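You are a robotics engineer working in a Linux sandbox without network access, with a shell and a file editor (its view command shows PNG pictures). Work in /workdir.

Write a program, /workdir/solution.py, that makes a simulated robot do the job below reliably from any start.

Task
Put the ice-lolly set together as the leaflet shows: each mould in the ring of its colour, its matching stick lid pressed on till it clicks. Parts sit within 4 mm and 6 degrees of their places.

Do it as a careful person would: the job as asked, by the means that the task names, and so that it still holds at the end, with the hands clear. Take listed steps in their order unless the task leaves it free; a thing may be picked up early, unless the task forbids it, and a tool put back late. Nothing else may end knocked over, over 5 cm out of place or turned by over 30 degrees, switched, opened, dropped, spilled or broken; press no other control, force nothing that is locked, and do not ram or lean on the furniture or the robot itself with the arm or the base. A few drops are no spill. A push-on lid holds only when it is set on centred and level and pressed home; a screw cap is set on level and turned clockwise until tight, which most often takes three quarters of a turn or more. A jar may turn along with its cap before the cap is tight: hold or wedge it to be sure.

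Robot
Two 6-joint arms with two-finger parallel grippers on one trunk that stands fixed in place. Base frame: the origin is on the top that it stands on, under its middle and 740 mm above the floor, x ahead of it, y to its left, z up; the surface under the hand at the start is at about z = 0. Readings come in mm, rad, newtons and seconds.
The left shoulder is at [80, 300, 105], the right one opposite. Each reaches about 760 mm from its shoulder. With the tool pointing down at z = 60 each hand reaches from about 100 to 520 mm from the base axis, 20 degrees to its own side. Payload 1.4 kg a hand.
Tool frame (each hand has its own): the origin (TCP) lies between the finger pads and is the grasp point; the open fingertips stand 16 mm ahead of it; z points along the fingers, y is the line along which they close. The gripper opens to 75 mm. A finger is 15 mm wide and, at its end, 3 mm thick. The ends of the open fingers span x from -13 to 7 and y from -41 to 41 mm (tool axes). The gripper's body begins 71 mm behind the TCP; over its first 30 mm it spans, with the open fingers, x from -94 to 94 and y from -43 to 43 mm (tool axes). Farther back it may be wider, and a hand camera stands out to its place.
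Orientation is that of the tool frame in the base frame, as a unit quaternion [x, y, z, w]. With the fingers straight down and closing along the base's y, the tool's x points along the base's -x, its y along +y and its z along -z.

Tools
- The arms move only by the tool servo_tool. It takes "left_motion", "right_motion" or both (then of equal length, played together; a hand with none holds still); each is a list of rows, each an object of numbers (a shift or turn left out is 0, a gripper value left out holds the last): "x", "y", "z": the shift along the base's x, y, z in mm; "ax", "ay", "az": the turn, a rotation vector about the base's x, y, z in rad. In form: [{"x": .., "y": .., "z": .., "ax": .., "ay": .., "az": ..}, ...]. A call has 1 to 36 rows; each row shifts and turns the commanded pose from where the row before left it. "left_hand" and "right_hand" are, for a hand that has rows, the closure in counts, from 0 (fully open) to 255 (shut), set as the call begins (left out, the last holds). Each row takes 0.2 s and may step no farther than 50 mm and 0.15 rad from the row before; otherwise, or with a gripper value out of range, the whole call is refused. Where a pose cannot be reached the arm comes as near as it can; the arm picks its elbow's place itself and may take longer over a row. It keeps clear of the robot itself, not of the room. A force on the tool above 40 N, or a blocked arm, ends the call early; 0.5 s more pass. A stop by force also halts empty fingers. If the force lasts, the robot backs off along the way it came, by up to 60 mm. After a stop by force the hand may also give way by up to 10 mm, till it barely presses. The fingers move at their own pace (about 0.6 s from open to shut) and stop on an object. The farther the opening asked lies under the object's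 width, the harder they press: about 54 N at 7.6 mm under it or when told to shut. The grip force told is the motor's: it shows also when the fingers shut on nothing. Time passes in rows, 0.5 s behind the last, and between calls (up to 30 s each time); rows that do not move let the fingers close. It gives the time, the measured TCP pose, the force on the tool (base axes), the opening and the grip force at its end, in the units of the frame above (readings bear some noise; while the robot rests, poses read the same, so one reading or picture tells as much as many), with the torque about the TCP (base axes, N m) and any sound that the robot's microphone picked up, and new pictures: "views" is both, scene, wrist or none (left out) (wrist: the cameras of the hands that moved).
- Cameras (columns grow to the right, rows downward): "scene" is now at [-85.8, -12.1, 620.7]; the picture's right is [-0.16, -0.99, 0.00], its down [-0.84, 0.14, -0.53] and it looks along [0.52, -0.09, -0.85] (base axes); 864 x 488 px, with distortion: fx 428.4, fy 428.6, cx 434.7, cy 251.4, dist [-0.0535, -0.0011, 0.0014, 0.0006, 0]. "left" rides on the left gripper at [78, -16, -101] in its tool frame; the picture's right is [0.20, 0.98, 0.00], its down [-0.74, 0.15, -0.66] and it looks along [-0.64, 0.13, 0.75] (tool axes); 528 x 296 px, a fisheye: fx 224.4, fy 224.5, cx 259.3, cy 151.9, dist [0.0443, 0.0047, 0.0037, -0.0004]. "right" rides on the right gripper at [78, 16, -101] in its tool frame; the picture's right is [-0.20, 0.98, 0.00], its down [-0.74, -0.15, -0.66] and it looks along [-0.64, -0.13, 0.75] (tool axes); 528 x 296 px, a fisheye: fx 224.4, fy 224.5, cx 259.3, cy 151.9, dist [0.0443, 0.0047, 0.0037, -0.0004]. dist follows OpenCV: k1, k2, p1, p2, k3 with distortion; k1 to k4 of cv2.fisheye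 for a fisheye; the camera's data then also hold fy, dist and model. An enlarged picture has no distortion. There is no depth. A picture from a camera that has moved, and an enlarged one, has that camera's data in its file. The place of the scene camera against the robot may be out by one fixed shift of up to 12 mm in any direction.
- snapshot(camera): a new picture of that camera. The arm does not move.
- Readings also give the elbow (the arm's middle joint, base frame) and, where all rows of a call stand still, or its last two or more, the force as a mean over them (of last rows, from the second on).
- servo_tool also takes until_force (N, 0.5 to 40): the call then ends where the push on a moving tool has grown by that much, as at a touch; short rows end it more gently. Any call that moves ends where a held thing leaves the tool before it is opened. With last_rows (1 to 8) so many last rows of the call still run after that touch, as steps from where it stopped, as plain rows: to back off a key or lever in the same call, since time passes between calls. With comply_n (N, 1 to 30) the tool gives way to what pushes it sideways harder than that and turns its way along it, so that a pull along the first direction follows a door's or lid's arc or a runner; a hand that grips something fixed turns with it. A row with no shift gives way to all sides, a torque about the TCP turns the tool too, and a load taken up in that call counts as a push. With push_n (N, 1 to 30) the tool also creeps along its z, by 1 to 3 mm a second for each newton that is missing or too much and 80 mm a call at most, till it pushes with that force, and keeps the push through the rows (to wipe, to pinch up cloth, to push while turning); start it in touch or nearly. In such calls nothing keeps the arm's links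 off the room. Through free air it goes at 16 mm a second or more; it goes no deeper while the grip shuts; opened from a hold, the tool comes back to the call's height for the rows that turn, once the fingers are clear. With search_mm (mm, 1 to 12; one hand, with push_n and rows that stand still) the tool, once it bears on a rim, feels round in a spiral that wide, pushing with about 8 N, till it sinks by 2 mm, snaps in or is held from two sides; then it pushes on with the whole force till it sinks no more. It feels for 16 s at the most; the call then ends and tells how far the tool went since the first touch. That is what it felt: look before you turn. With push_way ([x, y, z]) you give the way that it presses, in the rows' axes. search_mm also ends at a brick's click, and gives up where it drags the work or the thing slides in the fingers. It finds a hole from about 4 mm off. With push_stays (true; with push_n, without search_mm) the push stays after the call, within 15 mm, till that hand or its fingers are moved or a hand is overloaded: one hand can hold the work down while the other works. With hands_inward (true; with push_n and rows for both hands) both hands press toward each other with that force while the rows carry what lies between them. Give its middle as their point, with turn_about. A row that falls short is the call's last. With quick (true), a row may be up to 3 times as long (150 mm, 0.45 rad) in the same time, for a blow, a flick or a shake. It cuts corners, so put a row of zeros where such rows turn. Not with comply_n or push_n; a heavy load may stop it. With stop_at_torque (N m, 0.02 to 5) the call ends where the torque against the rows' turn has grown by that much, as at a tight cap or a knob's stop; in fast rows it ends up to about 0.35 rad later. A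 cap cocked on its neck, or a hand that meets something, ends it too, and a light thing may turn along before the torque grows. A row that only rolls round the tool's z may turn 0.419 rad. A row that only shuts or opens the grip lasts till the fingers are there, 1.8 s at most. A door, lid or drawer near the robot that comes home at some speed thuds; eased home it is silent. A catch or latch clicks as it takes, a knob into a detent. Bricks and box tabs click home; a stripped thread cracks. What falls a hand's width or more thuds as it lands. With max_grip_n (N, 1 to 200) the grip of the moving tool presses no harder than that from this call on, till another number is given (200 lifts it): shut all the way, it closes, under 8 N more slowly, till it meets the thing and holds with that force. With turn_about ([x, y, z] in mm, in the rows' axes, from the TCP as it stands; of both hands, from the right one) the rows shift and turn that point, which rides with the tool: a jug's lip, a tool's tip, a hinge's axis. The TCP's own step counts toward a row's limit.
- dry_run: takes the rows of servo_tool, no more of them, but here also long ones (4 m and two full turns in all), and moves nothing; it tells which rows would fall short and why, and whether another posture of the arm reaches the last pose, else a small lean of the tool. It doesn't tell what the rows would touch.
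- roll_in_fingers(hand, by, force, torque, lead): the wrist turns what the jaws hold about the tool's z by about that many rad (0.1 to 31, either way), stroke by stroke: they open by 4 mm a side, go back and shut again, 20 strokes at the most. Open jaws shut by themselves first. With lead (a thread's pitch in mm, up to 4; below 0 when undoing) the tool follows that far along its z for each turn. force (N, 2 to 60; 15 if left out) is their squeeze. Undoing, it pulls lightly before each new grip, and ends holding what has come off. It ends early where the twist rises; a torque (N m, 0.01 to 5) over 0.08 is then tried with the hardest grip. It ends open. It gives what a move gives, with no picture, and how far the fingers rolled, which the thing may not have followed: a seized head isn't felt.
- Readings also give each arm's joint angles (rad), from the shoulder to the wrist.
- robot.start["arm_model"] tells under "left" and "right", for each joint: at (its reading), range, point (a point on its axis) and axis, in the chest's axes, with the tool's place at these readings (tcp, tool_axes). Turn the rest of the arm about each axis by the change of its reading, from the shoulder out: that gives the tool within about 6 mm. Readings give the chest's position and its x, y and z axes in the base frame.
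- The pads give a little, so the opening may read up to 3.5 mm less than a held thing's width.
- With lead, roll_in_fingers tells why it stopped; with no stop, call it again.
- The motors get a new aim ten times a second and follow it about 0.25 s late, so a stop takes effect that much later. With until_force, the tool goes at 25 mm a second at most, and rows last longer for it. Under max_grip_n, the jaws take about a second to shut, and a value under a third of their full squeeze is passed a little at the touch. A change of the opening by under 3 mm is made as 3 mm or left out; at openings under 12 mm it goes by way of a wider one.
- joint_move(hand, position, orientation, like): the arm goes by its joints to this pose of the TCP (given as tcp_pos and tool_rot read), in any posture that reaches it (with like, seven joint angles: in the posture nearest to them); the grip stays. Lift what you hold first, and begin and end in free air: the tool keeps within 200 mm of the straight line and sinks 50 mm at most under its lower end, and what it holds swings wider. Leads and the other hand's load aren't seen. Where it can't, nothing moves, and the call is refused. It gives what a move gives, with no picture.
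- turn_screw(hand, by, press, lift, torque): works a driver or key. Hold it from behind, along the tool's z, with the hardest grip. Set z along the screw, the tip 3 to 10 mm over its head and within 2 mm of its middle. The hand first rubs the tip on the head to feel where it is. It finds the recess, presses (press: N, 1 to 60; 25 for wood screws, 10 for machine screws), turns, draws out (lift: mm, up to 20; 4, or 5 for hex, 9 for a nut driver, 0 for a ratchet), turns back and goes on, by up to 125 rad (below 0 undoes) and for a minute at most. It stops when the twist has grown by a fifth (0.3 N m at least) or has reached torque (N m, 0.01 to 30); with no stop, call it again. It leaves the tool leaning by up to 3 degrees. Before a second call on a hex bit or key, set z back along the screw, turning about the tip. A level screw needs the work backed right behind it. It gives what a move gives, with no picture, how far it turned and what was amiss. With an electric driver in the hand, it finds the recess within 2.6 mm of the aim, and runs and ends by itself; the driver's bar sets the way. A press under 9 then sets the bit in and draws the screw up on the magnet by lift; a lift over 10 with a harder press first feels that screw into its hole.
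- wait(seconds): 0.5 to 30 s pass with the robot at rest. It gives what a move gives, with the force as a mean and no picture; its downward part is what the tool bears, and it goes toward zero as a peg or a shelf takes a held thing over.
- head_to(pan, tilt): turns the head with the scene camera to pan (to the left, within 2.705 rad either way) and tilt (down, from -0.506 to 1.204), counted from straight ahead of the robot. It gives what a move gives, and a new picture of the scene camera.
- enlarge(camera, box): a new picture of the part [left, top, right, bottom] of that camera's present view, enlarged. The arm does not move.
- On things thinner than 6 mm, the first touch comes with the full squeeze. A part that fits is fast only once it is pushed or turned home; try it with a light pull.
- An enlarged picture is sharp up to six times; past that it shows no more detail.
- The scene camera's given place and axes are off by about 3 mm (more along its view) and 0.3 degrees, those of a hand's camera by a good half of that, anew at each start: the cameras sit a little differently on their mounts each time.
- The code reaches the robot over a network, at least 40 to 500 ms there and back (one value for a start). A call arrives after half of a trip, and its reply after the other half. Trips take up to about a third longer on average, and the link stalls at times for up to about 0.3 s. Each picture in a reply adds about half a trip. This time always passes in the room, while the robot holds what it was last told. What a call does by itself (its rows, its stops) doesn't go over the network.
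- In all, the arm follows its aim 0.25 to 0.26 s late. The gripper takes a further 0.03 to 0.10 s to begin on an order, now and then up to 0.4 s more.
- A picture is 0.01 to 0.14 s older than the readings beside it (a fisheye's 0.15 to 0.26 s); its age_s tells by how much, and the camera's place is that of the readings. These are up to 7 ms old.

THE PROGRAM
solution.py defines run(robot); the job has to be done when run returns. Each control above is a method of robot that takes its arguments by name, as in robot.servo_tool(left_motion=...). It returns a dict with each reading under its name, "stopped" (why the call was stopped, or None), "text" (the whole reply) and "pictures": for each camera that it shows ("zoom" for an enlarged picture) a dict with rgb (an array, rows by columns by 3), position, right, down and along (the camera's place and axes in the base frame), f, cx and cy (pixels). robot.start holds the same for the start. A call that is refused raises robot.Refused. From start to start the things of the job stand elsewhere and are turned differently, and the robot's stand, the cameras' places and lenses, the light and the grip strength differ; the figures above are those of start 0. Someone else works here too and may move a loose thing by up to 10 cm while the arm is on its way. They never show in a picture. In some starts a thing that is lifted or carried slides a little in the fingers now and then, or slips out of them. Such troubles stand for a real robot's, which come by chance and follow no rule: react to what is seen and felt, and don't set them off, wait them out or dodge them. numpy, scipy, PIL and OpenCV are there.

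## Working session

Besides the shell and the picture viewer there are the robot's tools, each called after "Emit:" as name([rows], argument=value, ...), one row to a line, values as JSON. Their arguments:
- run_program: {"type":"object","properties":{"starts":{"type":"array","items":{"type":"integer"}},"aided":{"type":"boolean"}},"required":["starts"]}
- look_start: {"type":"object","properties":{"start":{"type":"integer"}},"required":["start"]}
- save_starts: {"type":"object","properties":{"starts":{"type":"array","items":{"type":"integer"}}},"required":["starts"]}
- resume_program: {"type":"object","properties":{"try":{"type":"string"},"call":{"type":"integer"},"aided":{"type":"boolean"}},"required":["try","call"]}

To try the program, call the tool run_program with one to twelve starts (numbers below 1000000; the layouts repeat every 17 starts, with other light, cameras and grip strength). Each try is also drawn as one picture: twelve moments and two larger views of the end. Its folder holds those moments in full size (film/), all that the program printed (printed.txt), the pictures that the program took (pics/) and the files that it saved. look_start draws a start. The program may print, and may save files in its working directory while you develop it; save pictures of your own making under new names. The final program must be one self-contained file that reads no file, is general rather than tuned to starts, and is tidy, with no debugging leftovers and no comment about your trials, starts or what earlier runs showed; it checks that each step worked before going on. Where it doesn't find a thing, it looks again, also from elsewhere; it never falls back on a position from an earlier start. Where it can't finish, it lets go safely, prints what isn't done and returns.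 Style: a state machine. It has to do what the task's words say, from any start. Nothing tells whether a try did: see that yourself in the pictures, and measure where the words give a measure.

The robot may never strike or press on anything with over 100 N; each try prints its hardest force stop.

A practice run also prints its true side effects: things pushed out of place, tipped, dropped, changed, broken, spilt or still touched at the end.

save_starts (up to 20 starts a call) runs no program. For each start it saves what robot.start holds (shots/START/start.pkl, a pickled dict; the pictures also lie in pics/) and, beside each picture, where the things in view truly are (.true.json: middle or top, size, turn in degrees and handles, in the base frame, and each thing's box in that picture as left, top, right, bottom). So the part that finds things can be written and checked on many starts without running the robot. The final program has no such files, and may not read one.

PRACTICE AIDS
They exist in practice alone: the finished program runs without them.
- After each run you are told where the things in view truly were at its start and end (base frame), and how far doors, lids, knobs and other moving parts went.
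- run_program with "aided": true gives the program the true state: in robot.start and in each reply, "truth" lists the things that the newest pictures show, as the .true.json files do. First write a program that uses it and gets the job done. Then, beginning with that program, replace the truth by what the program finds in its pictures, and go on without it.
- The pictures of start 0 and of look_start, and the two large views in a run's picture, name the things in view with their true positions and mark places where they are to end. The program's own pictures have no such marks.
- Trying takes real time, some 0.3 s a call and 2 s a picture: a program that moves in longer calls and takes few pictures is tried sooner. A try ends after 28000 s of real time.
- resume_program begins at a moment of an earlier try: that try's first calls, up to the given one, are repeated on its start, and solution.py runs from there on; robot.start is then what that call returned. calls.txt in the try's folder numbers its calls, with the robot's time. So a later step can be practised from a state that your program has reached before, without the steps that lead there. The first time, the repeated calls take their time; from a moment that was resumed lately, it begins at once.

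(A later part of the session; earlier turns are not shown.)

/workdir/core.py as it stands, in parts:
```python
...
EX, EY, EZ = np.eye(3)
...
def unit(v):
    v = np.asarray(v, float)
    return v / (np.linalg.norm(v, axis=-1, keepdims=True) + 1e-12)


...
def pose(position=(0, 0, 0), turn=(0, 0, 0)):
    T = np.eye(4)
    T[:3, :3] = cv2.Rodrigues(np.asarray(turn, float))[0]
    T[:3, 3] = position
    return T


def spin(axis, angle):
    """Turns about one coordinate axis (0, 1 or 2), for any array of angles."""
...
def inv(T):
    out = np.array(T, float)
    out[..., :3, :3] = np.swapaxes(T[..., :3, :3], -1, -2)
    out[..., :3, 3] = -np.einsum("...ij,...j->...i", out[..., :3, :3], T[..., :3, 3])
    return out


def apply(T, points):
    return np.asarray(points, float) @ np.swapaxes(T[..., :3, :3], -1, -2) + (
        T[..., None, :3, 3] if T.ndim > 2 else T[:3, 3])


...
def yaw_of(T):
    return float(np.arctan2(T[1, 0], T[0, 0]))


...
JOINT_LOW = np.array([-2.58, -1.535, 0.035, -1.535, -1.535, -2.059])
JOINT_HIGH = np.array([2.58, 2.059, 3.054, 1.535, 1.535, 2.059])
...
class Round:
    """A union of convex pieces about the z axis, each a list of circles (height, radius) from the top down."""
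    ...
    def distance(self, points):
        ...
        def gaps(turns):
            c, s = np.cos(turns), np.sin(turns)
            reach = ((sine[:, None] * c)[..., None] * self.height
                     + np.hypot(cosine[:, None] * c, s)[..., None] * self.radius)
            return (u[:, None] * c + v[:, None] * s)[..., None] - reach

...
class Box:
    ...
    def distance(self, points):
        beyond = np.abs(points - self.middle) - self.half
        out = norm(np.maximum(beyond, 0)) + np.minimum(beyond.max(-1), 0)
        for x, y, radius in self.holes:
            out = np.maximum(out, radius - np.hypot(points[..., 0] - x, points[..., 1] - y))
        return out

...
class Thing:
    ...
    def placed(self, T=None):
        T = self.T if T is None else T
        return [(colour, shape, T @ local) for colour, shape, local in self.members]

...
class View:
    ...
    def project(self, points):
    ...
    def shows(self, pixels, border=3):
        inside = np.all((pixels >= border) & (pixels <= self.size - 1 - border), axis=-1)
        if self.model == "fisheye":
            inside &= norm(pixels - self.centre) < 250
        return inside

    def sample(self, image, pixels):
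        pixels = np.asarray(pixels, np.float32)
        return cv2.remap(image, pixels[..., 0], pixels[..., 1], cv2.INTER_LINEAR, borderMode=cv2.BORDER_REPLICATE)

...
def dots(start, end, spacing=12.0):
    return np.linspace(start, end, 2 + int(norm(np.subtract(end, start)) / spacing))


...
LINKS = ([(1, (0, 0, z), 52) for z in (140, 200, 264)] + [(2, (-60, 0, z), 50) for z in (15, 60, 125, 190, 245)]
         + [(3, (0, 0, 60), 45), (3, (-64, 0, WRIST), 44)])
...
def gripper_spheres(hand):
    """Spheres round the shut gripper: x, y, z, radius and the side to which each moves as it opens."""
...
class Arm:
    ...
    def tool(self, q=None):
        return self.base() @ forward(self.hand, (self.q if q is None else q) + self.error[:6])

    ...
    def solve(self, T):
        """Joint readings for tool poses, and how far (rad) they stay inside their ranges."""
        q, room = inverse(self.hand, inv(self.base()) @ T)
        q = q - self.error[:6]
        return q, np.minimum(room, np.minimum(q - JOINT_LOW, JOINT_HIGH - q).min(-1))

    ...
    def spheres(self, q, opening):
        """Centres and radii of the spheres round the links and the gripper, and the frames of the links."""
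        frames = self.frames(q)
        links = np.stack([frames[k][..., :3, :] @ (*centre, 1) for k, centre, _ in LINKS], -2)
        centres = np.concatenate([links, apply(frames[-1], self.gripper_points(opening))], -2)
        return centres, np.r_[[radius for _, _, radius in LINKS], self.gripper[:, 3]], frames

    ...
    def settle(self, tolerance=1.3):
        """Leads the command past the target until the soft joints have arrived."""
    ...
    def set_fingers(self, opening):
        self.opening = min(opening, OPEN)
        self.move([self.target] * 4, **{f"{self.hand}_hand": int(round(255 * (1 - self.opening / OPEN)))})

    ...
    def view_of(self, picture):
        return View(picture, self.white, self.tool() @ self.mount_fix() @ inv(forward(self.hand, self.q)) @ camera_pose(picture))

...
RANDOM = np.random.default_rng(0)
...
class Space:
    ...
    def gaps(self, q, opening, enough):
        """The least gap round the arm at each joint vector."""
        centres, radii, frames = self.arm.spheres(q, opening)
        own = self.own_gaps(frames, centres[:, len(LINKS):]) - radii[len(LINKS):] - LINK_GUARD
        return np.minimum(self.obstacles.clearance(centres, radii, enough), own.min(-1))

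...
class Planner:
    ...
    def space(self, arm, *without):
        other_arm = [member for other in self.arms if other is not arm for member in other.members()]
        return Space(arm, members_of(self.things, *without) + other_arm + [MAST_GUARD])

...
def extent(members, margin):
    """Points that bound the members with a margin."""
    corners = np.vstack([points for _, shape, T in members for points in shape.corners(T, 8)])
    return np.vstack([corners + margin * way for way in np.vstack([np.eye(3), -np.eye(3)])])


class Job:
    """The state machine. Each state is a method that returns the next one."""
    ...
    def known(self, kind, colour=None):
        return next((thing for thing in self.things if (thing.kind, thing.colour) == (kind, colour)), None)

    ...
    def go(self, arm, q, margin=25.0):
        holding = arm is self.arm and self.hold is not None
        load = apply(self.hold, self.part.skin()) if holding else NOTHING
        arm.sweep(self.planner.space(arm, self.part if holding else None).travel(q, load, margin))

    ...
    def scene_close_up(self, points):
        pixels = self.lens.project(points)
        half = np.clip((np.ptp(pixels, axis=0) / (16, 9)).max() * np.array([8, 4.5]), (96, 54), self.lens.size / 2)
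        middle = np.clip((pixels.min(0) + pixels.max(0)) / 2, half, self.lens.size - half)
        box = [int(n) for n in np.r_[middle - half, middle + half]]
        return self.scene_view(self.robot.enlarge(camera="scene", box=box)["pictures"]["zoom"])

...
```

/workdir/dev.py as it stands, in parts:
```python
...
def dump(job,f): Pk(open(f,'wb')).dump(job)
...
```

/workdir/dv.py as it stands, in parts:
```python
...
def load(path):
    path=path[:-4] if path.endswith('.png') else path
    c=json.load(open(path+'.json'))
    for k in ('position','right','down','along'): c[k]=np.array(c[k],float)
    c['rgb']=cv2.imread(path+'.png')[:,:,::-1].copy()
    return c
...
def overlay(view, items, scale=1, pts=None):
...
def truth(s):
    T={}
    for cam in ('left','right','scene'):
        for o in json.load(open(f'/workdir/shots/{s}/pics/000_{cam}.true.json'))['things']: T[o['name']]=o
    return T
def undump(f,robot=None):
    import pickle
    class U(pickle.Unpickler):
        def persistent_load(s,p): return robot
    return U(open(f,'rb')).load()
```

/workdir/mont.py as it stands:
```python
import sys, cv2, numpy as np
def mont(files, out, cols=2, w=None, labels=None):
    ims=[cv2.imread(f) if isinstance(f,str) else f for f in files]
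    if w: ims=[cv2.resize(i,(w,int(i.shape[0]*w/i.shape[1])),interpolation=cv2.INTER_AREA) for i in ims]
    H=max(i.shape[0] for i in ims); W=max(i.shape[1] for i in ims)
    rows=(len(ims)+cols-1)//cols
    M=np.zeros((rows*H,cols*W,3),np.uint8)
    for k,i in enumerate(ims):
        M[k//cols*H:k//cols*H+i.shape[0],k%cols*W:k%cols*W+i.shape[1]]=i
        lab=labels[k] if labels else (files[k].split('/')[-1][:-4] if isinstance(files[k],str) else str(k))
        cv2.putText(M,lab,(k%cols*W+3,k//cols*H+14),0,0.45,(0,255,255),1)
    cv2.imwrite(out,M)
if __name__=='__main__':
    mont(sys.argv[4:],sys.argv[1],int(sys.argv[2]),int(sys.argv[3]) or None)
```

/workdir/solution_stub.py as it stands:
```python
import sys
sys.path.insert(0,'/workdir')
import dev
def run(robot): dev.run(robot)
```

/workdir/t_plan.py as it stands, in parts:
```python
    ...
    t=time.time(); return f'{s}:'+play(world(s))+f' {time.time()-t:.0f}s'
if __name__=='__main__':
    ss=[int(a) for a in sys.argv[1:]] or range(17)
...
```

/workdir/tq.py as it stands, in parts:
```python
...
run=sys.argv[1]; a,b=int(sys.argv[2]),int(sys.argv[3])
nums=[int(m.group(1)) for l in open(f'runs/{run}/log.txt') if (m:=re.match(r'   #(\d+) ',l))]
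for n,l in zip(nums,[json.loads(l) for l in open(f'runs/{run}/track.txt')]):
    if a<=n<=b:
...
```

```bash
cd /workdir && ls runs/030_start2/state_4* runs/030_start9/state_5*; cat > tl.py <<'E'
import sys,json,glob; sys.path.insert(0,'/workdir')
from core import *
from dv import undump, truth
np.set_printoptions(precision=1,suppress=True,linewidth=200)
for f,s in ((sys.argv[1],2),(sys.argv[2],9)):
    J=undump(f,None); arm=J.arm; L=J.known('leaflet'); q,_=arm.solve(J.take.tool)
    c,r,fr=arm.spheres(q,30.)
    sh,T=L.placed()[0][1:]
    loc=apply(inv(T),c); g=sh.distance(loc)-r; k=np.argsort(g)[:4]
    print(s,'leaflet centre',apply(T,sh.middle),np.degrees(yaw_of(L.T)),truth(s).get('leaflet'))
    for i in k: print(i-len(LINKS),'gap %.1f'%g[i],'in leaflet',loc[i],'tool',apply(inv(fr[-1]),c[i]),r[i])
E
python3 tl.py $(ls runs/030_start2/state_49*seat_lid.pkl) $(ls runs/030_start9/state_57*seat_lid.pkl)
```

```text
runs/030_start2/state_417_choose.pkl
runs/030_start2/state_437_choose.pkl
runs/030_start2/state_441_recover.pkl
runs/030_start2/state_451_choose.pkl
runs/030_start2/state_465_seat_lid.pkl
runs/030_start2/state_473_press.pkl
runs/030_start2/state_481_choose.pkl
runs/030_start2/state_494_seat_lid.pkl
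runs/030_start2/state_49_seat_plate.pkl
runs/030_start9/state_509_choose.pkl
runs/030_start9/state_521_seat_lid.pkl
runs/030_start9/state_528_recover.pkl
runs/030_start9/state_531_seat_lid.pkl
runs/030_start9/state_536_recover.pkl
runs/030_start9/state_539_seat_lid.pkl
runs/030_start9/state_541_recover.pkl
runs/030_start9/state_562_choose.pkl
runs/030_start9/state_573_seat_lid.pkl
runs/030_start9/state_583_press.pkl
runs/030_start9/state_591_choose.pkl
2 leaflet centre [ 665.1 -128.6  128. ] -0.34375000000000294 None
57 gap 3.8 in leaflet [-18.3 -97.  108.9] tool [-79.5  29.5 -64. ] 14.5
66 gap 4.5 in leaflet [ -8.5 -96.6 120.1] tool [-90.  40. -64.] 4.0
1 gap 13.8 in leaflet [-15.3 -30.8  24.5] tool [-7.5 16.5 14.5] 1.5
9 gap 16.0 in leaflet [-18.2 -35.3  30.9] tool [-10.8  17.2   7. ] 2.2
9 leaflet centre [ 658.3 -139.2  128. ] 1.9999999999999964 None
66 gap 6.4 in leaflet [-10.4 115.9  46.9] tool [-90.  40. -64.] 4.0
57 gap 7.9 in leaflet [-22.4 107.2  48.5] tool [-79.5  29.5 -64. ] 14.5
67 gap 15.1 in leaflet [-19.1 131.   51.8] tool [-90.  42. -82.] 4.0
70 gap 16.7 in leaflet [-33.7 128.8  54.9] tool [-80.  33. -89.] 17.0
```

```bash
cd /workdir && grep -l leaflet shots/*/pics/*.true.json | head -3; python3 - <<'E'
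import json,glob
for f in glob.glob('/workdir/shots/*/pics/*.true.json')[:60]:
    for o in json.load(open(f))['things']:
        if 'leaf' in o['name']: print(f,o); break
E
cat > tl2.py <<'E'
import sys,json,glob; sys.path.insert(0,'/workdir')
from core import *
from dv import *
J=undump('runs/030_start9/state_573_seat_lid.pkl',None); arm=J.arm; L=J.known('leaflet')
import re
print([l for l in open('runs/030_start9/calls.txt')][563:568])
E
python3 tl2.py; ls runs/030_start9/pics | grep -E "left.png" | tail -8
```

```text
['564 1147.7 s servo_tool\n', '565 1147.8 s snapshot\n', '566 1148.2 s enlarge\n', '567 1151.8 s servo_tool\n', '568 1152.9 s servo_tool\n']
026_left.png
030_left.png
034_left.png
037_left.png
041_left.png
240_left.png
291_left.png
608_left.png
```

```bash
cd /workdir && ls runs/030_start9/pics | grep png | tail -42 | tr '\n' ' '; R=runs/030_start9; python3 mont.py v/m.png 2 800 $R/fit168.jpg $R/pics/608_left.png runs/030_start2/fit146.jpg runs/030_start2/fit106.jpg
```

```text
556_zoom.png 560_zoom.png 563_zoom.png 566_zoom.png 574_zoom.png 576_zoom.png 582_zoom.png 584_zoom.png 587_zoom.png 588_right.png 595_zoom.png 596_scene.png 597_zoom.png 598_zoom.png 599_zoom.png 600_zoom.png 601_zoom.png 602_zoom.png 603_zoom.png 604_zoom.png 605_zoom.png 608_left.png 609_zoom.png 614_zoom.png 616_zoom.png 621_zoom.png 633_zoom.png 634_scene.png 637_right.png 638_zoom.png 642_zoom.png 644_zoom.png 646_zoom.png 655_zoom.png 656_scene.png 659_right.png 660_zoom.png 664_zoom.png 666_zoom.png 668_zoom.png 677_zoom.png 678_scene.png 
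```

View /workdir/v/m.png

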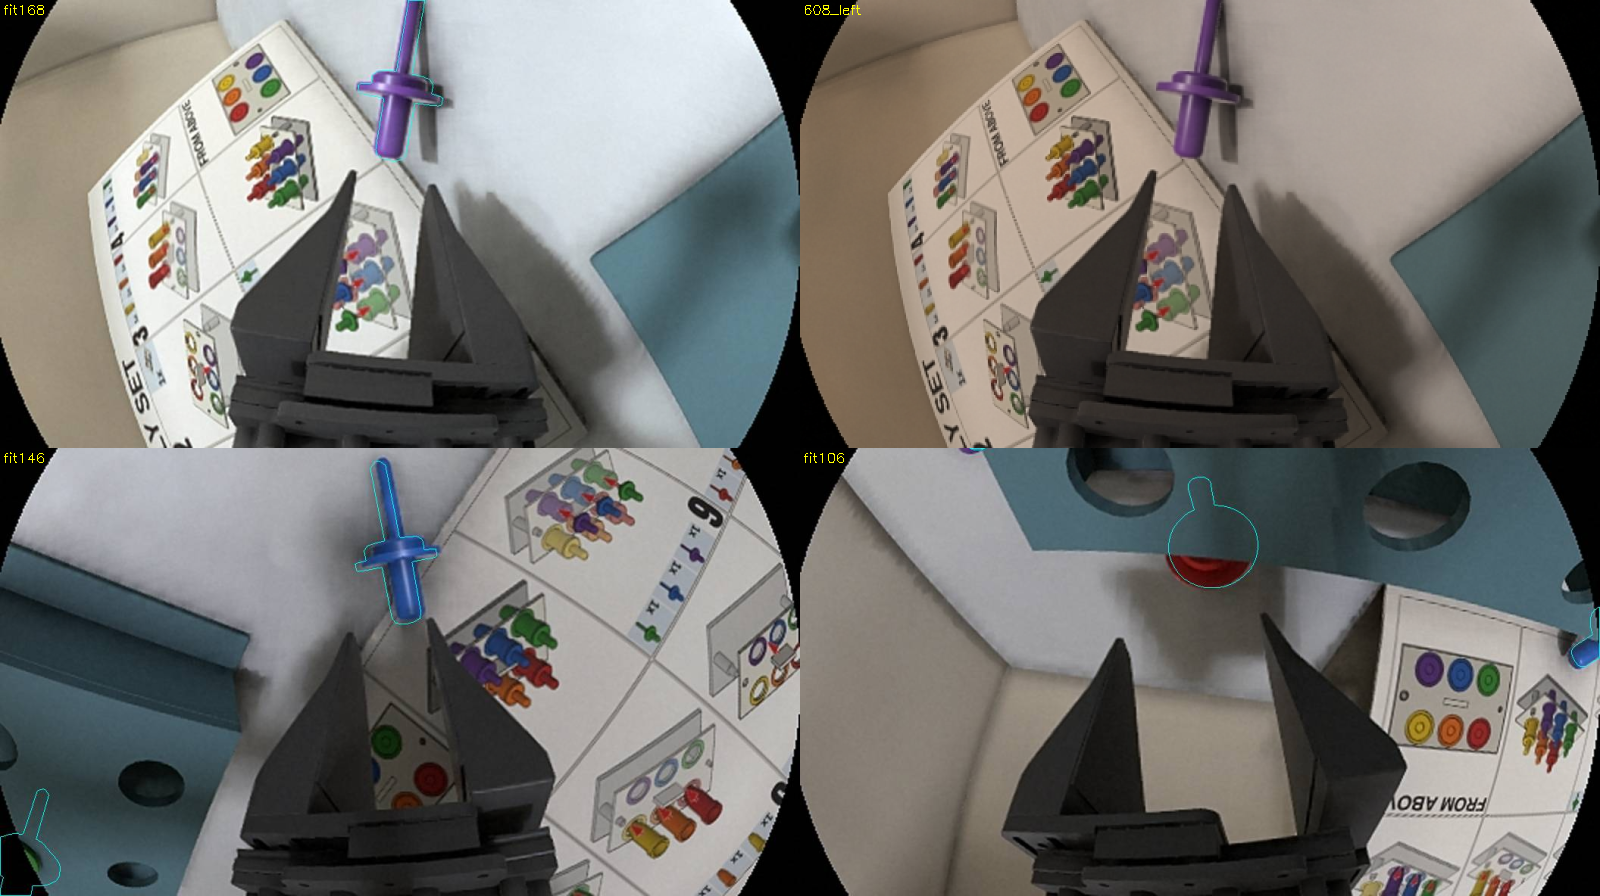

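```bash
cd /workdir && cat > tl2.py <<'E'
import sys,json,glob,re; sys.path.insert(0,'/workdir')
from core import *
from dv import *
def q_at(run,call):
    n=[int(m.group(1)) for m in (re.match(r'   #(\d+) ',l) for l in open(f'runs/{run}/log.txt')) if m]
    rows=[json.loads(l) for l in open(f'runs/{run}/track.txt')]
    return np.array(rows[n.index(call)][5])
def pic_of(run,call):
    k=3
    for l in open(f'runs/{run}/calls.txt'):
        pass
if __name__=='__main__':
  out=[]
  for run,st,call,pic in (('030_start9','state_573_seat_lid',564,'608_left'),('030_start2','state_494_seat_lid',484,sys.argv[1])):
    J=undump(f'runs/{run}/{st}.pkl',None); arm=J.arm; L=J.known('leaflet'); arm.q=q_at(run,call)
    v=arm.view_of(load(f'runs/{run}/pics/{pic}')); im=overlay(v,[],2)
    sh,T=L.placed()[0][1:]
    P=np.vstack([dots((0,y,0),(0,y,299),4) for y in (-211,-203,-101.5,0,101.5,203,211)]+[dots((0,-211,z),(0,211,z),4) for z in (0,8,136,299)])
    for u in (v.project(apply(T,P))+.5)*2: cv2.circle(im,(int(u[0]),int(u[1])),1,(0,0,255),-1)
    out.append(im)
  cv2.imwrite('v/m.png',np.vstack(out))
E
ls runs/030_start2/pics | grep right.png | tail -3
```

```text
483_right.png
529_right.png
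556_right.png
```

```bash
cd /workdir && python3 tl2.py 529_right
```

```text
(no output)
```

View /workdir/v/m.png

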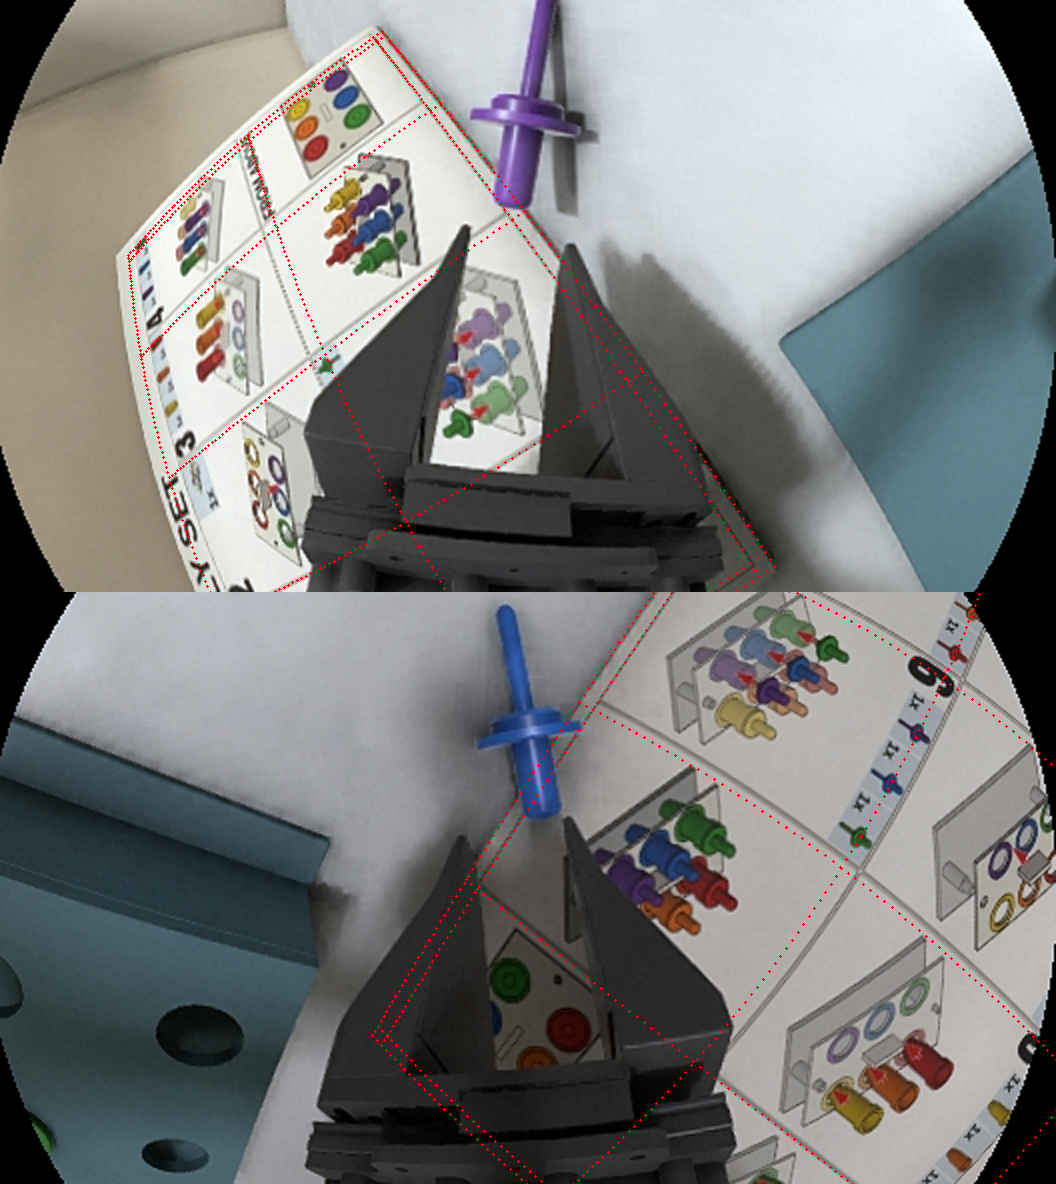

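```bash
cd /workdir && cat > tl3.py <<'E'
from tl2 import *
from scipy.optimize import minimize
for run,st,call,pic in (('030_start9','state_573_seat_lid',564,'608_left'),('030_start2','state_494_seat_lid',484,'529_right')):
    J=undump(f'runs/{run}/{st}.pkl',None); arm=J.arm; L=J.known('leaflet'); arm.q=q_at(run,call)
    v=arm.view_of(load(f'runs/{run}/pics/{pic}'))
    grey=v.image.mean(-1); lines=cv2.morphologyEx(cv2.GaussianBlur(grey,(0,0),.6),cv2.MORPH_BLACKHAT,np.ones((7,7))); lines=cv2.GaussianBlur(np.clip(lines/(grey+.1),0,.15),(0,0),.8)
    res=[]
    for tilt,dx,dy,mid in product(np.arange(22,33,.5),np.arange(-6,7,1.5),np.arange(-4,5,2),np.arange(128,142,2)):
        P=np.vstack([dots((0,y,10),(0,y,250),4) for y in (-203,-101.5,0,101.5,203)]+[dots((0,-200,z),(0,200,z),4) for z in (8,mid)])
        u=v.project(apply(L.T@pose((dx,dy,0))@spin(1,rad(tilt)),P)); ok=v.shows(u)
        res.append((v.sample(lines,u[None])[0][ok].sum(),tilt,dx,dy,mid))
    print(np.array(sorted(res)[::-1][:4]).round(1))
E
python3 tl3.py
```

```text
[[ 24.1  28.    0.   -2.  134. ]
 [ 24.1  28.5   0.   -4.  134. ]
 [ 24.   28.5   0.   -4.  136. ]
 [ 24.   28.    0.   -2.  136. ]]
[[ 20.5  27.5   0.    2.  140. ]
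 [ 20.4  28.    0.    2.  130. ]
 [ 20.4  28.    0.    2.  128. ]
 [ 20.3  27.    1.5   2.  140. ]]
```

```bash
cd /workdir && ls runs/030_start4/state_*choose* | head -3; cat > e2.py <<'E'
import sys; sys.path.insert(0,'/workdir')
import dev
from dev import *
def shots(J):
    arm=J.arms[1]; J.arm=arm; eye=J.planner.eye; sp=J.planner.space(arm); k=0
    q=RANDOM.uniform(JOINT_LOW+.1,JOINT_HIGH-.1,(300000,6)); T=arm.tool(q); mid=apply(T,np.array([[-40,0,-70.]]))[:,0]
    ok=(mid[:,2]>170)&(mid[:,2]<330)&(mid[:,0]>170)&(mid[:,0]<380)&(np.abs(mid[:,1]+80)<150); q,T,mid=q[ok],T[ok],mid[ok]
    ok=(sp.gaps(q,75.,40.)>=35)&(arm.solve(T)[1]>.05); q,T,mid=q[ok],T[ok],mid[ok]
    ray=unit(mid-eye)
    for axis,sign,opening in ((1,1,30.),(1,-1,30.),(0,1,30.),(0,-1,30.),(2,-1,30.)):
        c=sign*np.sum(T[:,:3,axis]*ray,1); i=c.argmax(); arm.set_fingers(opening); J.go(arm,q[i]); arm.settle(3.)
        cs,r,fr=arm.spheres(arm.q,opening); v=J.scene_close_up(extent([(None,Round([(1,1),(0,1)]),pose(p)) for p in cs[len(LINKS):]],25))
        pickle.dump(dict(T=v.T,focal=v.focal,centre=v.centre,image=v.image,tool=arm.tool(),q=arm.q,cs=cs,r=r,cos=c[i]),open(f'g{k}.pkl','wb')); k+=1
    return None
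Job.shots=shots
def run(robot): dev.run(robot,'030_start4/state_'+CALL+'_choose.pkl','shots')
CALL='60'
E
cat > solution.py <<'E'
import sys
sys.path.insert(0,'/workdir')
import e2
def run(robot): e2.run(robot)
E
ls runs/030_start4/ | grep -E "state_[0-9]{2}_"
```

```text
runs/030_start4/state_121_choose.pkl
runs/030_start4/state_144_choose.pkl
runs/030_start4/state_168_choose.pkl
state_37_choose.pkl
state_48_seat_plate.pkl
state_67_choose.pkl
state_95_choose.pkl
```

```bash
cd /workdir && sed -i "s/CALL='60'/CALL='37'/" e2.py
```

```text
(no output)
```

Emit:
resume_program(try="030_start4", call=37, aided=true)

```text
start 4: the program ran to its end; ended at 159 s after 19 calls; force stops 0; side effects: none; picture: runs/031_start4/film.png
truly, at the start (base frame, mm): steel lolly stand middle [376.0, -162.0, 34.0], turned -145.0 degrees; white rack plate middle [249.0, -478.0, 25.0], turned 110.0 degrees; green lolly mould middle [415.0, 205.0, 51.0], turned -90.0 degrees; purple lolly mould middle [488.0, 108.0, 51.0], turned -165.0 degrees; orange lolly mould middle [415.0, 45.0, 51.0], turned -90.0 degrees; yellow lolly mould middle [330.0, 205.0, 51.0], turned -90.0 degrees; red lolly mould middle [244.0, 202.0, 51.0], turned -163.0 degrees; blue lolly mould middle [495.0, 181.0, 51.0], turned 52.0 degrees; blue stick lid middle [545.0, -233.0, 24.0], turned -82.0 degrees; yellow stick lid middle [580.0, -459.0, 17.0], turned 73.0 degrees; red stick lid middle [497.0, -565.0, 56.0], turned -90.0 degrees; orange stick lid middle [422.0, -405.0, 56.0], turned -90.0 degrees; green stick lid middle [422.0, -485.0, 56.0], turned -90.0 degrees; purple stick lid middle [422.0, -565.0, 56.0], turned -90.0 degrees; small teal t-shirt middle [366.0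, 349.0, 42.0], its own corners (two of the hem, then the upper outer ends) [[363.0, 414.0, 5.0], [372.0, 356.0, 5.0], [263.0, 313.0, 5.0], [444.0, 402.0, 5.0]], the middle of its top edge [346.0, 303.0, 12.0], 17% lying open; washing basket middle [355.0, 355.0, 45.0], turned 180.0 degrees
truly, at the end (base frame, mm): steel lolly stand middle [376.0, -162.0, 34.0], turned -145.0 degrees; white rack plate middle [249.0, -478.0, 25.0], turned 110.0 degrees; green lolly mould middle [415.0, 205.0, 51.0], turned -90.0 degrees; purple lolly mould middle [488.0, 108.0, 51.0], turned -165.0 degrees; orange lolly mould middle [415.0, 45.0, 51.0], turned -90.0 degrees; yellow lolly mould middle [330.0, 205.0, 51.0], turned -90.0 degrees; red lolly mould middle [244.0, 202.0, 51.0], turned -163.0 degrees; blue lolly mould middle [495.0, 181.0, 51.0], turned 52.0 degrees; blue stick lid middle [545.0, -233.0, 24.0], turned -82.0 degrees; yellow stick lid middle [580.0, -459.0, 17.0], turned 73.0 degrees; red stick lid middle [497.0, -565.0, 56.0], turned -90.0 degrees; orange stick lid middle [422.0, -405.0, 56.0], turned -90.0 degrees; green stick lid middle [422.0, -485.0, 56.0], turned -90.0 degrees; purple stick lid middle [422.0, -565.0, 56.0], turned -90.0 degrees; left mould board middle [375.0, 125.0, 22.0], turned -90.0 degrees
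calls 56 undone 13 carries 0 troubles 0 real 26s cpu 1s
```

```bash
cd /workdir && cp solution_stub.py solution.py; cat > tg.py <<'E'
import pickle,sys; sys.path.insert(0,'/workdir')
from core import *
out=[]
g=gripper_spheres('right')
for k in range(5):
    d=pickle.load(open(f'runs/031_start4/g{k}.pkl','rb')); im=np.ascontiguousarray((np.clip(d['image'],0,1.3)**.5*215).clip(0,255).astype(np.uint8)[:,:,::-1])
    cs=apply(d['tool'],g[:,:3]+15*g[:,4:]*EY); c=apply(inv(d['T']),cs); u=c[:,:2]/c[:,2:]*d['focal']+d['centre']
    m=np.zeros(im.shape[:2],np.uint8)
    for p,r,z in zip(u,g[:,3],c[:,2]): cv2.circle(m,(int(p[0]*8),int(p[1]*8)),int(8*r/z*d['focal'][0]),1,-1,shift=3)
    cv2.drawContours(im,cv2.findContours(m,cv2.RETR_EXTERNAL,cv2.CHAIN_APPROX_NONE)[0],-1,(0,255,255),1)
    cv2.putText(im,f"{k} cos {d['cos']:.2f} {d['focal'][0]/c[:,2].mean():.1f}px/mm",(5,20),0,.6,(0,0,255),2); out.append(im[:,110:-110])
out.append(0*out[0]); cv2.imwrite('v/m.png',np.vstack([np.hstack(out[:3]),np.hstack(out[3:])]))
E
python3 tg.py
```

```text
(no output)
```

View /workdir/v/m.png

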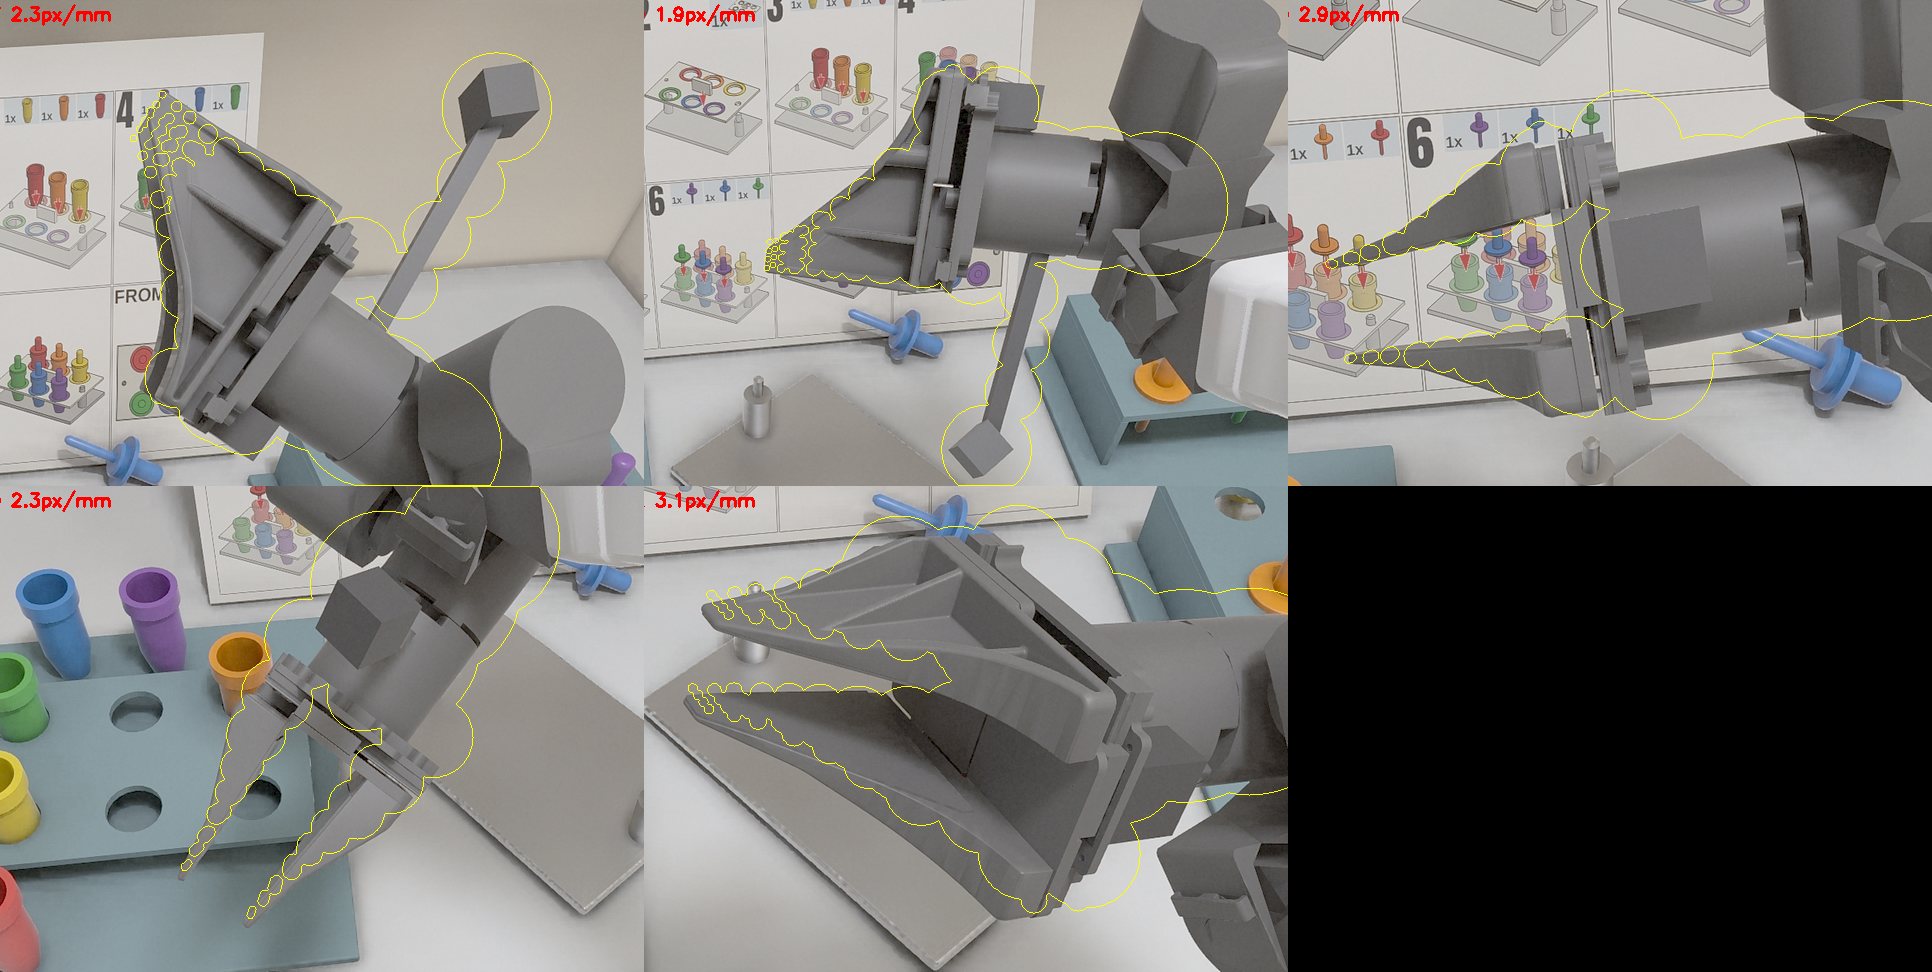

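```bash
cd /workdir && show(){ awk -v a=$2 -v b=$3 '/^> /{c=$NF} c>=a&&c<=b' runs/030_start$1/log.txt | grep -v "#drift" | sed 's/  */ /g' | cut -c1-${4:-175}; }; show 12 410 446; echo; show 9 521 530
```

```text
> choose call 410
 PLAN red lid [ 325.4 -478.4 30.3] t112 right w16 lean 67 r2.1 to SEAT ways at [-8.3 -0. 19.4] z [0.66, 0.23, -0.71] [[-36, -12, 39]] [[0, 0, 30]] [[0, 0, 66]] [[-49, -13, 21]
> reach red lid call 410
 #411 t838.9 r set_fingers 4 {'right_hand': 153} off [ 3.1 -0.4 -2.6] 0.6d F [0.0, 0.9, -0.3] gap 30.4
 #412 t846.7 r sweep 36 off [ 0.5 -1.3 -0.5] 1.6d F [-0.6, 0.3, 0.6] gap 30.4
 #413 t849.1 r sweep 9 off [ 0.7 0. -1.9] 0.9d F [0.0, 2.2, 1.0] gap 30.4
 fit121 learn right doubt 7 miss inf marks +2 q [-1.3 0.1 2.3 0.8 -0.8 1.5] err [-0.1 0.2 0.2 1.2 -0.5 -3.8] [ 7.8 1.6 -2.5]
 fit122 reach[0] red lid at [ 315.8 -481. 30.6] t112.0 moved [-2.6 -0.2 3.3] 0.4d n=130 share=0.76 | vs truth [-1.2 -1.6 1.6] t112
> approach red lid call 415
 #416 t853.6 r approach 15 {'until_force': 12} off [ 0.1 1. -1.3] 0.4d F [-0.4, -0.7, 0.1] gap 30.4
 #417 t854.6 r settle 2 off [ 0.3 -0.9 -0.9] 0.5d F [0.1, 1.4, 0.0] gap 30.4
 #418 t855.6 r settle 2 off [ 0.6 -0.1 0.7] 0.5d F [-0.4, -0.3, -0.3] gap 30.4
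> grasp red lid call 418
 #419 t857.2 r set_fingers 4 {'right_hand': 255} off [0.1 0.1 0.7] 0.6d F [0.4, 1.0, 0.7] gap 14.6
 #420 t859.5 r grasp 8 off [ 0. 0.3 -1.2] 0.8d F [0.4, 0.7, -0.9] gap 14.6
 fit123 measure_hold[0] red lid at [ 315.7 -479.9 56.3] t110.6 moved [-0.1 0.8 -3.2] 1.5d n=99 share=0.58 | vs truth [-0.2 -1.5 -0.9] t112
> carry red lid call 421
 #422 t867.9 r sweep 36 off [-1. 2.9 -4.9] 1.7d F [-0.7, -1.6, -0.4] gap 14.6
 #423 t869.7 r sweep 6 off [-0.6 -0.2 -0.7] 0.8d F [0.4, -0.1, 0.1] gap 14.6
 fit124 measure_hold[0] red lid at [393.2 -15.6 162.2] t0.6 moved [2.1 1. 0. ] 1.0d n=99 share=0.55 | vs truth [ 4.2 0.4 -0.8] t2
> seat_lid red lid call 424
 #425 t871.7 r bring 4 off [ 0.5 -0. 1.4] 0.4d F [-0.9, -0.3, -0.3] gap 14.6
 #426 t872.7 r settle 2 off [-0.6 0.8 -0.2] 0.4d F [-0.3, -0.9, -1.6] gap 14.6
 fit125 measure_hold[0] red lid at [392.8 -15.9 157.2] t1.1 moved [1.9 0.1 0.4] 1.2d n=106 share=0.62 | vs truth [5.9 2.1 0.2] t2
 fit126 seat_lid red mould at [392.3 -15.9 95.3] t0.1 moved [ 0.8 1. -1.7] 0.1d n=105 share=0.84 | vs truth [ 0.3 1.1 -2.2] t0
 #428 t876.1 r bring 12 off [-1. -1.9 -2.7] 0.9d F [-0.2, -0.3, -0.3] gap 14.6
 #429 t877.2 r settle 2 off [-1.4 -1. -2.4] 0.8d F [-0.2, 0.4, 0.0] gap 14.6
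 #430 t878.2 r settle 2 off [ 0.6 0.3 -0.1] 0.3d F [0.2, 0.5, 0.2] gap 14.6
 #431 t880.2 r bring 7 {'until_force': 14} off [3. 4.9 6.4] 2.2d F [-0.9, -0.6, 3.0] gap 14.6
!! seat_lid Trouble('the red lid did not go down into its place')
PRINT seat_lid: the red lid did not go down into its place
> recover red lid call 431
 #432 t884.3 r recover 16 off [2.2 3.3 2.1] 1.3d F [-0.4, 0.0, -0.3] gap 14.6
> carry red lid call 432
 #433 t885.5 r sweep 3 off [0.6 2.2 1. ] 1.0d F [-0.2, -1.6, -0.5] gap 14.6
 fit127 measure_hold[0] red lid at [391.4 -14.1 164.2] t1.0 moved [-1.3 -0. 0.1] 1.0d n=105 share=0.55 | vs truth [4.4 2. 0.2] t3
> seat_lid red lid call 434
 #435 t887.4 r bring 4 off [-0.3 0.3 -0.8] 0.5d F [0.2, 0.9, 0.5] gap 14.6
 fit128 measure_hold[0] red lid at [392.6 -16. 156.7] t1.0 moved [1.5 0.5 0.5] 1.1d n=110 share=0.64 | vs truth [5.7 2. 0.7] t3
 fit129 seat_lid red mould at [392.8 -15.9 95.5] t0.1 moved [ 1.3 1. -1.5] 0.1d n=107 share=0.91 | vs truth [ 0.7 1.1 -2. ] t0
 #437 t890.8 r bring 12 off [ 0.1 -0.8 -1.6] 0.2d F [-0.3, -0.3, -0.6] gap 14.6
 #438 t891.9 r settle 2 off [ 0. -0.9 -0.8] 0.3d F [-0.3, -0.4, -1.4] gap 14.6
 #439 t893.9 r bring 7 {'until_force': 14} off [2.4 2.3 4.4] 1.2d F [0.1, 0.9, 1.9] gap 14.6
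!! seat_lid Trouble('the red lid did not go down into its place')
PRINT seat_lid: the red lid did not go down into its place
> recover red lid call 439
 #440 t897.9 r recover 16 off [0.8 1.3 1.1] 0.3d F [-0.5, -0.3, -1.0] gap 14.6
> carry red lid call 440
 #441 t899.1 r sweep 3 off [-0.3 1.7 -0.8] 0.8d F [0.0, -1.1, -1.4] gap 14.6
 fit130 measure_hold[0] red lid at [391. -14.8 162.4] t0.9 moved [-0.6 -0.2 0.3] 0.7d n=106 share=0.57 | vs truth [4.9 1.3 0.4] t4
> seat_lid red lid call 442
 #443 t901.0 r bring 4 off [-1.4 0.5 -0.6] 0.5d F [-0.5, 0.2, -0.6] gap 14.6
 #444 t902.0 r settle 2 off [-0.5 -0.4 -0.6] 0.5d F [-0.2, -0.3, -0.1] gap 14.6
 fit131 measure_hold[0] red lid at [391.3 -17.7 155.5] t0.3 moved [ 0.6 -0.3 -0.8] 0.6d n=98 share=0.58 | vs truth [6.3 0.2 0.5] t3
 fit132 seat_lid red mould at [393.8 -15.8 95.8] t0.1 moved [ 2.3 1.2 -1.2] 0.1d n=111 share=0.95 | vs truth [ 1.7 0.3 -1.7] t0
 #446 t905.4 r bring 12 off [ 0.7 -0.6 0. ] 0.1d F [-0.9, -1.0, -0.2] gap 14.6
 #447 t907.5 r bring 7 {'until_force': 14} off [2.9 0.4 3.1] 1.0d F [0.9, 0.4, 1.0] gap 14.6

> seat_lid purple lid call 521
 #522 t1072.8 r bring 4 off [ 1.1 -0.9 -1.3] 0.6d F [-0.1, 0.2, -0.1] gap 14.4
 #523 t1073.9 r settle 2 off [ 1. -0. -0.3] 0.3d F [-1.1, -0.1, 0.3] gap 14.4
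 fit156 measure_hold[0] purple lid at [ 225.5 -163.9 156.9] t0.2 moved [ 0.1 -0.1 0.2] 0.1d n=94 share=0.58 | vs truth [ 1.4 -0.9 -1.1] t1
 fit157 seat_lid purple mould at [ 229.6 -153.2 92.3] t0.0 moved [ 5.1 10.4 -4.7] 0.0d n=66 share=0.40 | vs truth [ 4.6 11.8 -5.2] t0
 #525 t1077.5 r bring 13 off [-1.1 1.8 -0. ] 0.4d F [-0.1, -2.2, 1.0] gap 14.4
 #526 t1078.5 r settle 2 off [ 1.7 -0. -0.9] 0.4d F [0.2, 0.7, -0.8] gap 14.4
 #527 t1079.6 r settle 2 off [-0.2 -0.1 0.7] 0.1d F [-0.1, 0.8, -0.5] gap 14.4
 #528 t1081.6 r bring 7 {'until_force': 14} off [-1.2 2.5 7.4] 2.1d F [-1.1, -2.3, 4.8] gap 14.4
!! seat_lid Trouble('the purple lid did not go down into its place')
PRINT seat_lid: the purple lid did not go down into its place
> recover purple lid call 528
 #529 t1085.7 r recover 17 off [-0.7 -0.8 0.6] 0.4d F [0.6, -0.1, 1.0] gap 14.4
> carry purple lid call 529
 #530 t1086.9 r sweep 3 off [ 0.1 0.8 -0.4] 0.3d F [-0.2, -1.3, 1.0] gap 14.4
 fit158 measure_hold[0] purple lid at [ 225.4 -164. 163.5] t2.7 moved [-0.2 -0.5 0.8] 2.9d n=95 share=0.59 | vs truth [ 1.3 -0.3 -0.5] t2
```

```bash
cd /workdir && python3 mont.py v/m.png 4 430 runs/030_start12/fit12{2,3,5,6}.jpg runs/030_start9/fit15{6,7}.jpg $(grep -B12 "did not go down" runs/030_start6/log.txt | grep -o "fit[0-9]*" | tail -2 | sed 's/.*/runs\/030_start6\/&.jpg/'); grep -B12 "^!! seat_lid" runs/030_start6/log.txt | sed 's/  */ /g' | cut -c1-170
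```

```text
> carry blue lid call 494
 #495 t1093.2 r sweep 35 off [ 4. -0.6 -1.4] 1.0d F [0.6, -0.5, 0.3] gap 14.6
 #drift [0.3 0.9 0.8]
 fit147 measure_hold[0] blue lid at [314.5 3. 161.5] t1.1 moved [ 0. 0.7 -0. ] 0.4d n=105 share=0.62 | vs truth [0.4 1.8 1.5] t2
> seat_lid blue lid call 496
 #497 t1095.3 r bring 4 off [ 2.7 -0.3 -3. ] 1.2d F [0.7, 1.1, 0.1] gap 14.6
 #498 t1096.6 r settle 2 off [ 0.5 0.5 -0.5] 0.6d F [1.2, 0.4, 0.4] gap 14.6
 fit148 measure_hold[0] blue lid at [310.5 3.1 156.2] t0.4 moved [-0.1 -0.7 -0.2] 0.1d n=102 share=0.60 | vs truth [0.5 2. 2.2] t1
 fit149 seat_lid blue mould at [310. 7.8 98.7] t0.1 moved [-0.1 4.5 1.7] 0.1d n=92 share=0.79 | vs truth [-0.1 3.9 1.2] t0
 #500 t1100.3 r bring 12 off [-1.1 1.4 0.8] 0.6d F [0.7, 1.0, -0.2] gap 14.6
 #501 t1101.4 r settle 2 off [-0.2 0.3 0.2] 0.2d F [0.1, -0.4, -0.1] gap 14.6
 #502 t1103.6 r bring 7 {'until_force': 14} off [2.8 2.9 5.9] 1.5d F [0.6, 1.7, 2.3] gap 14.6
!! seat_lid Trouble('the blue lid did not go down into its place')
```

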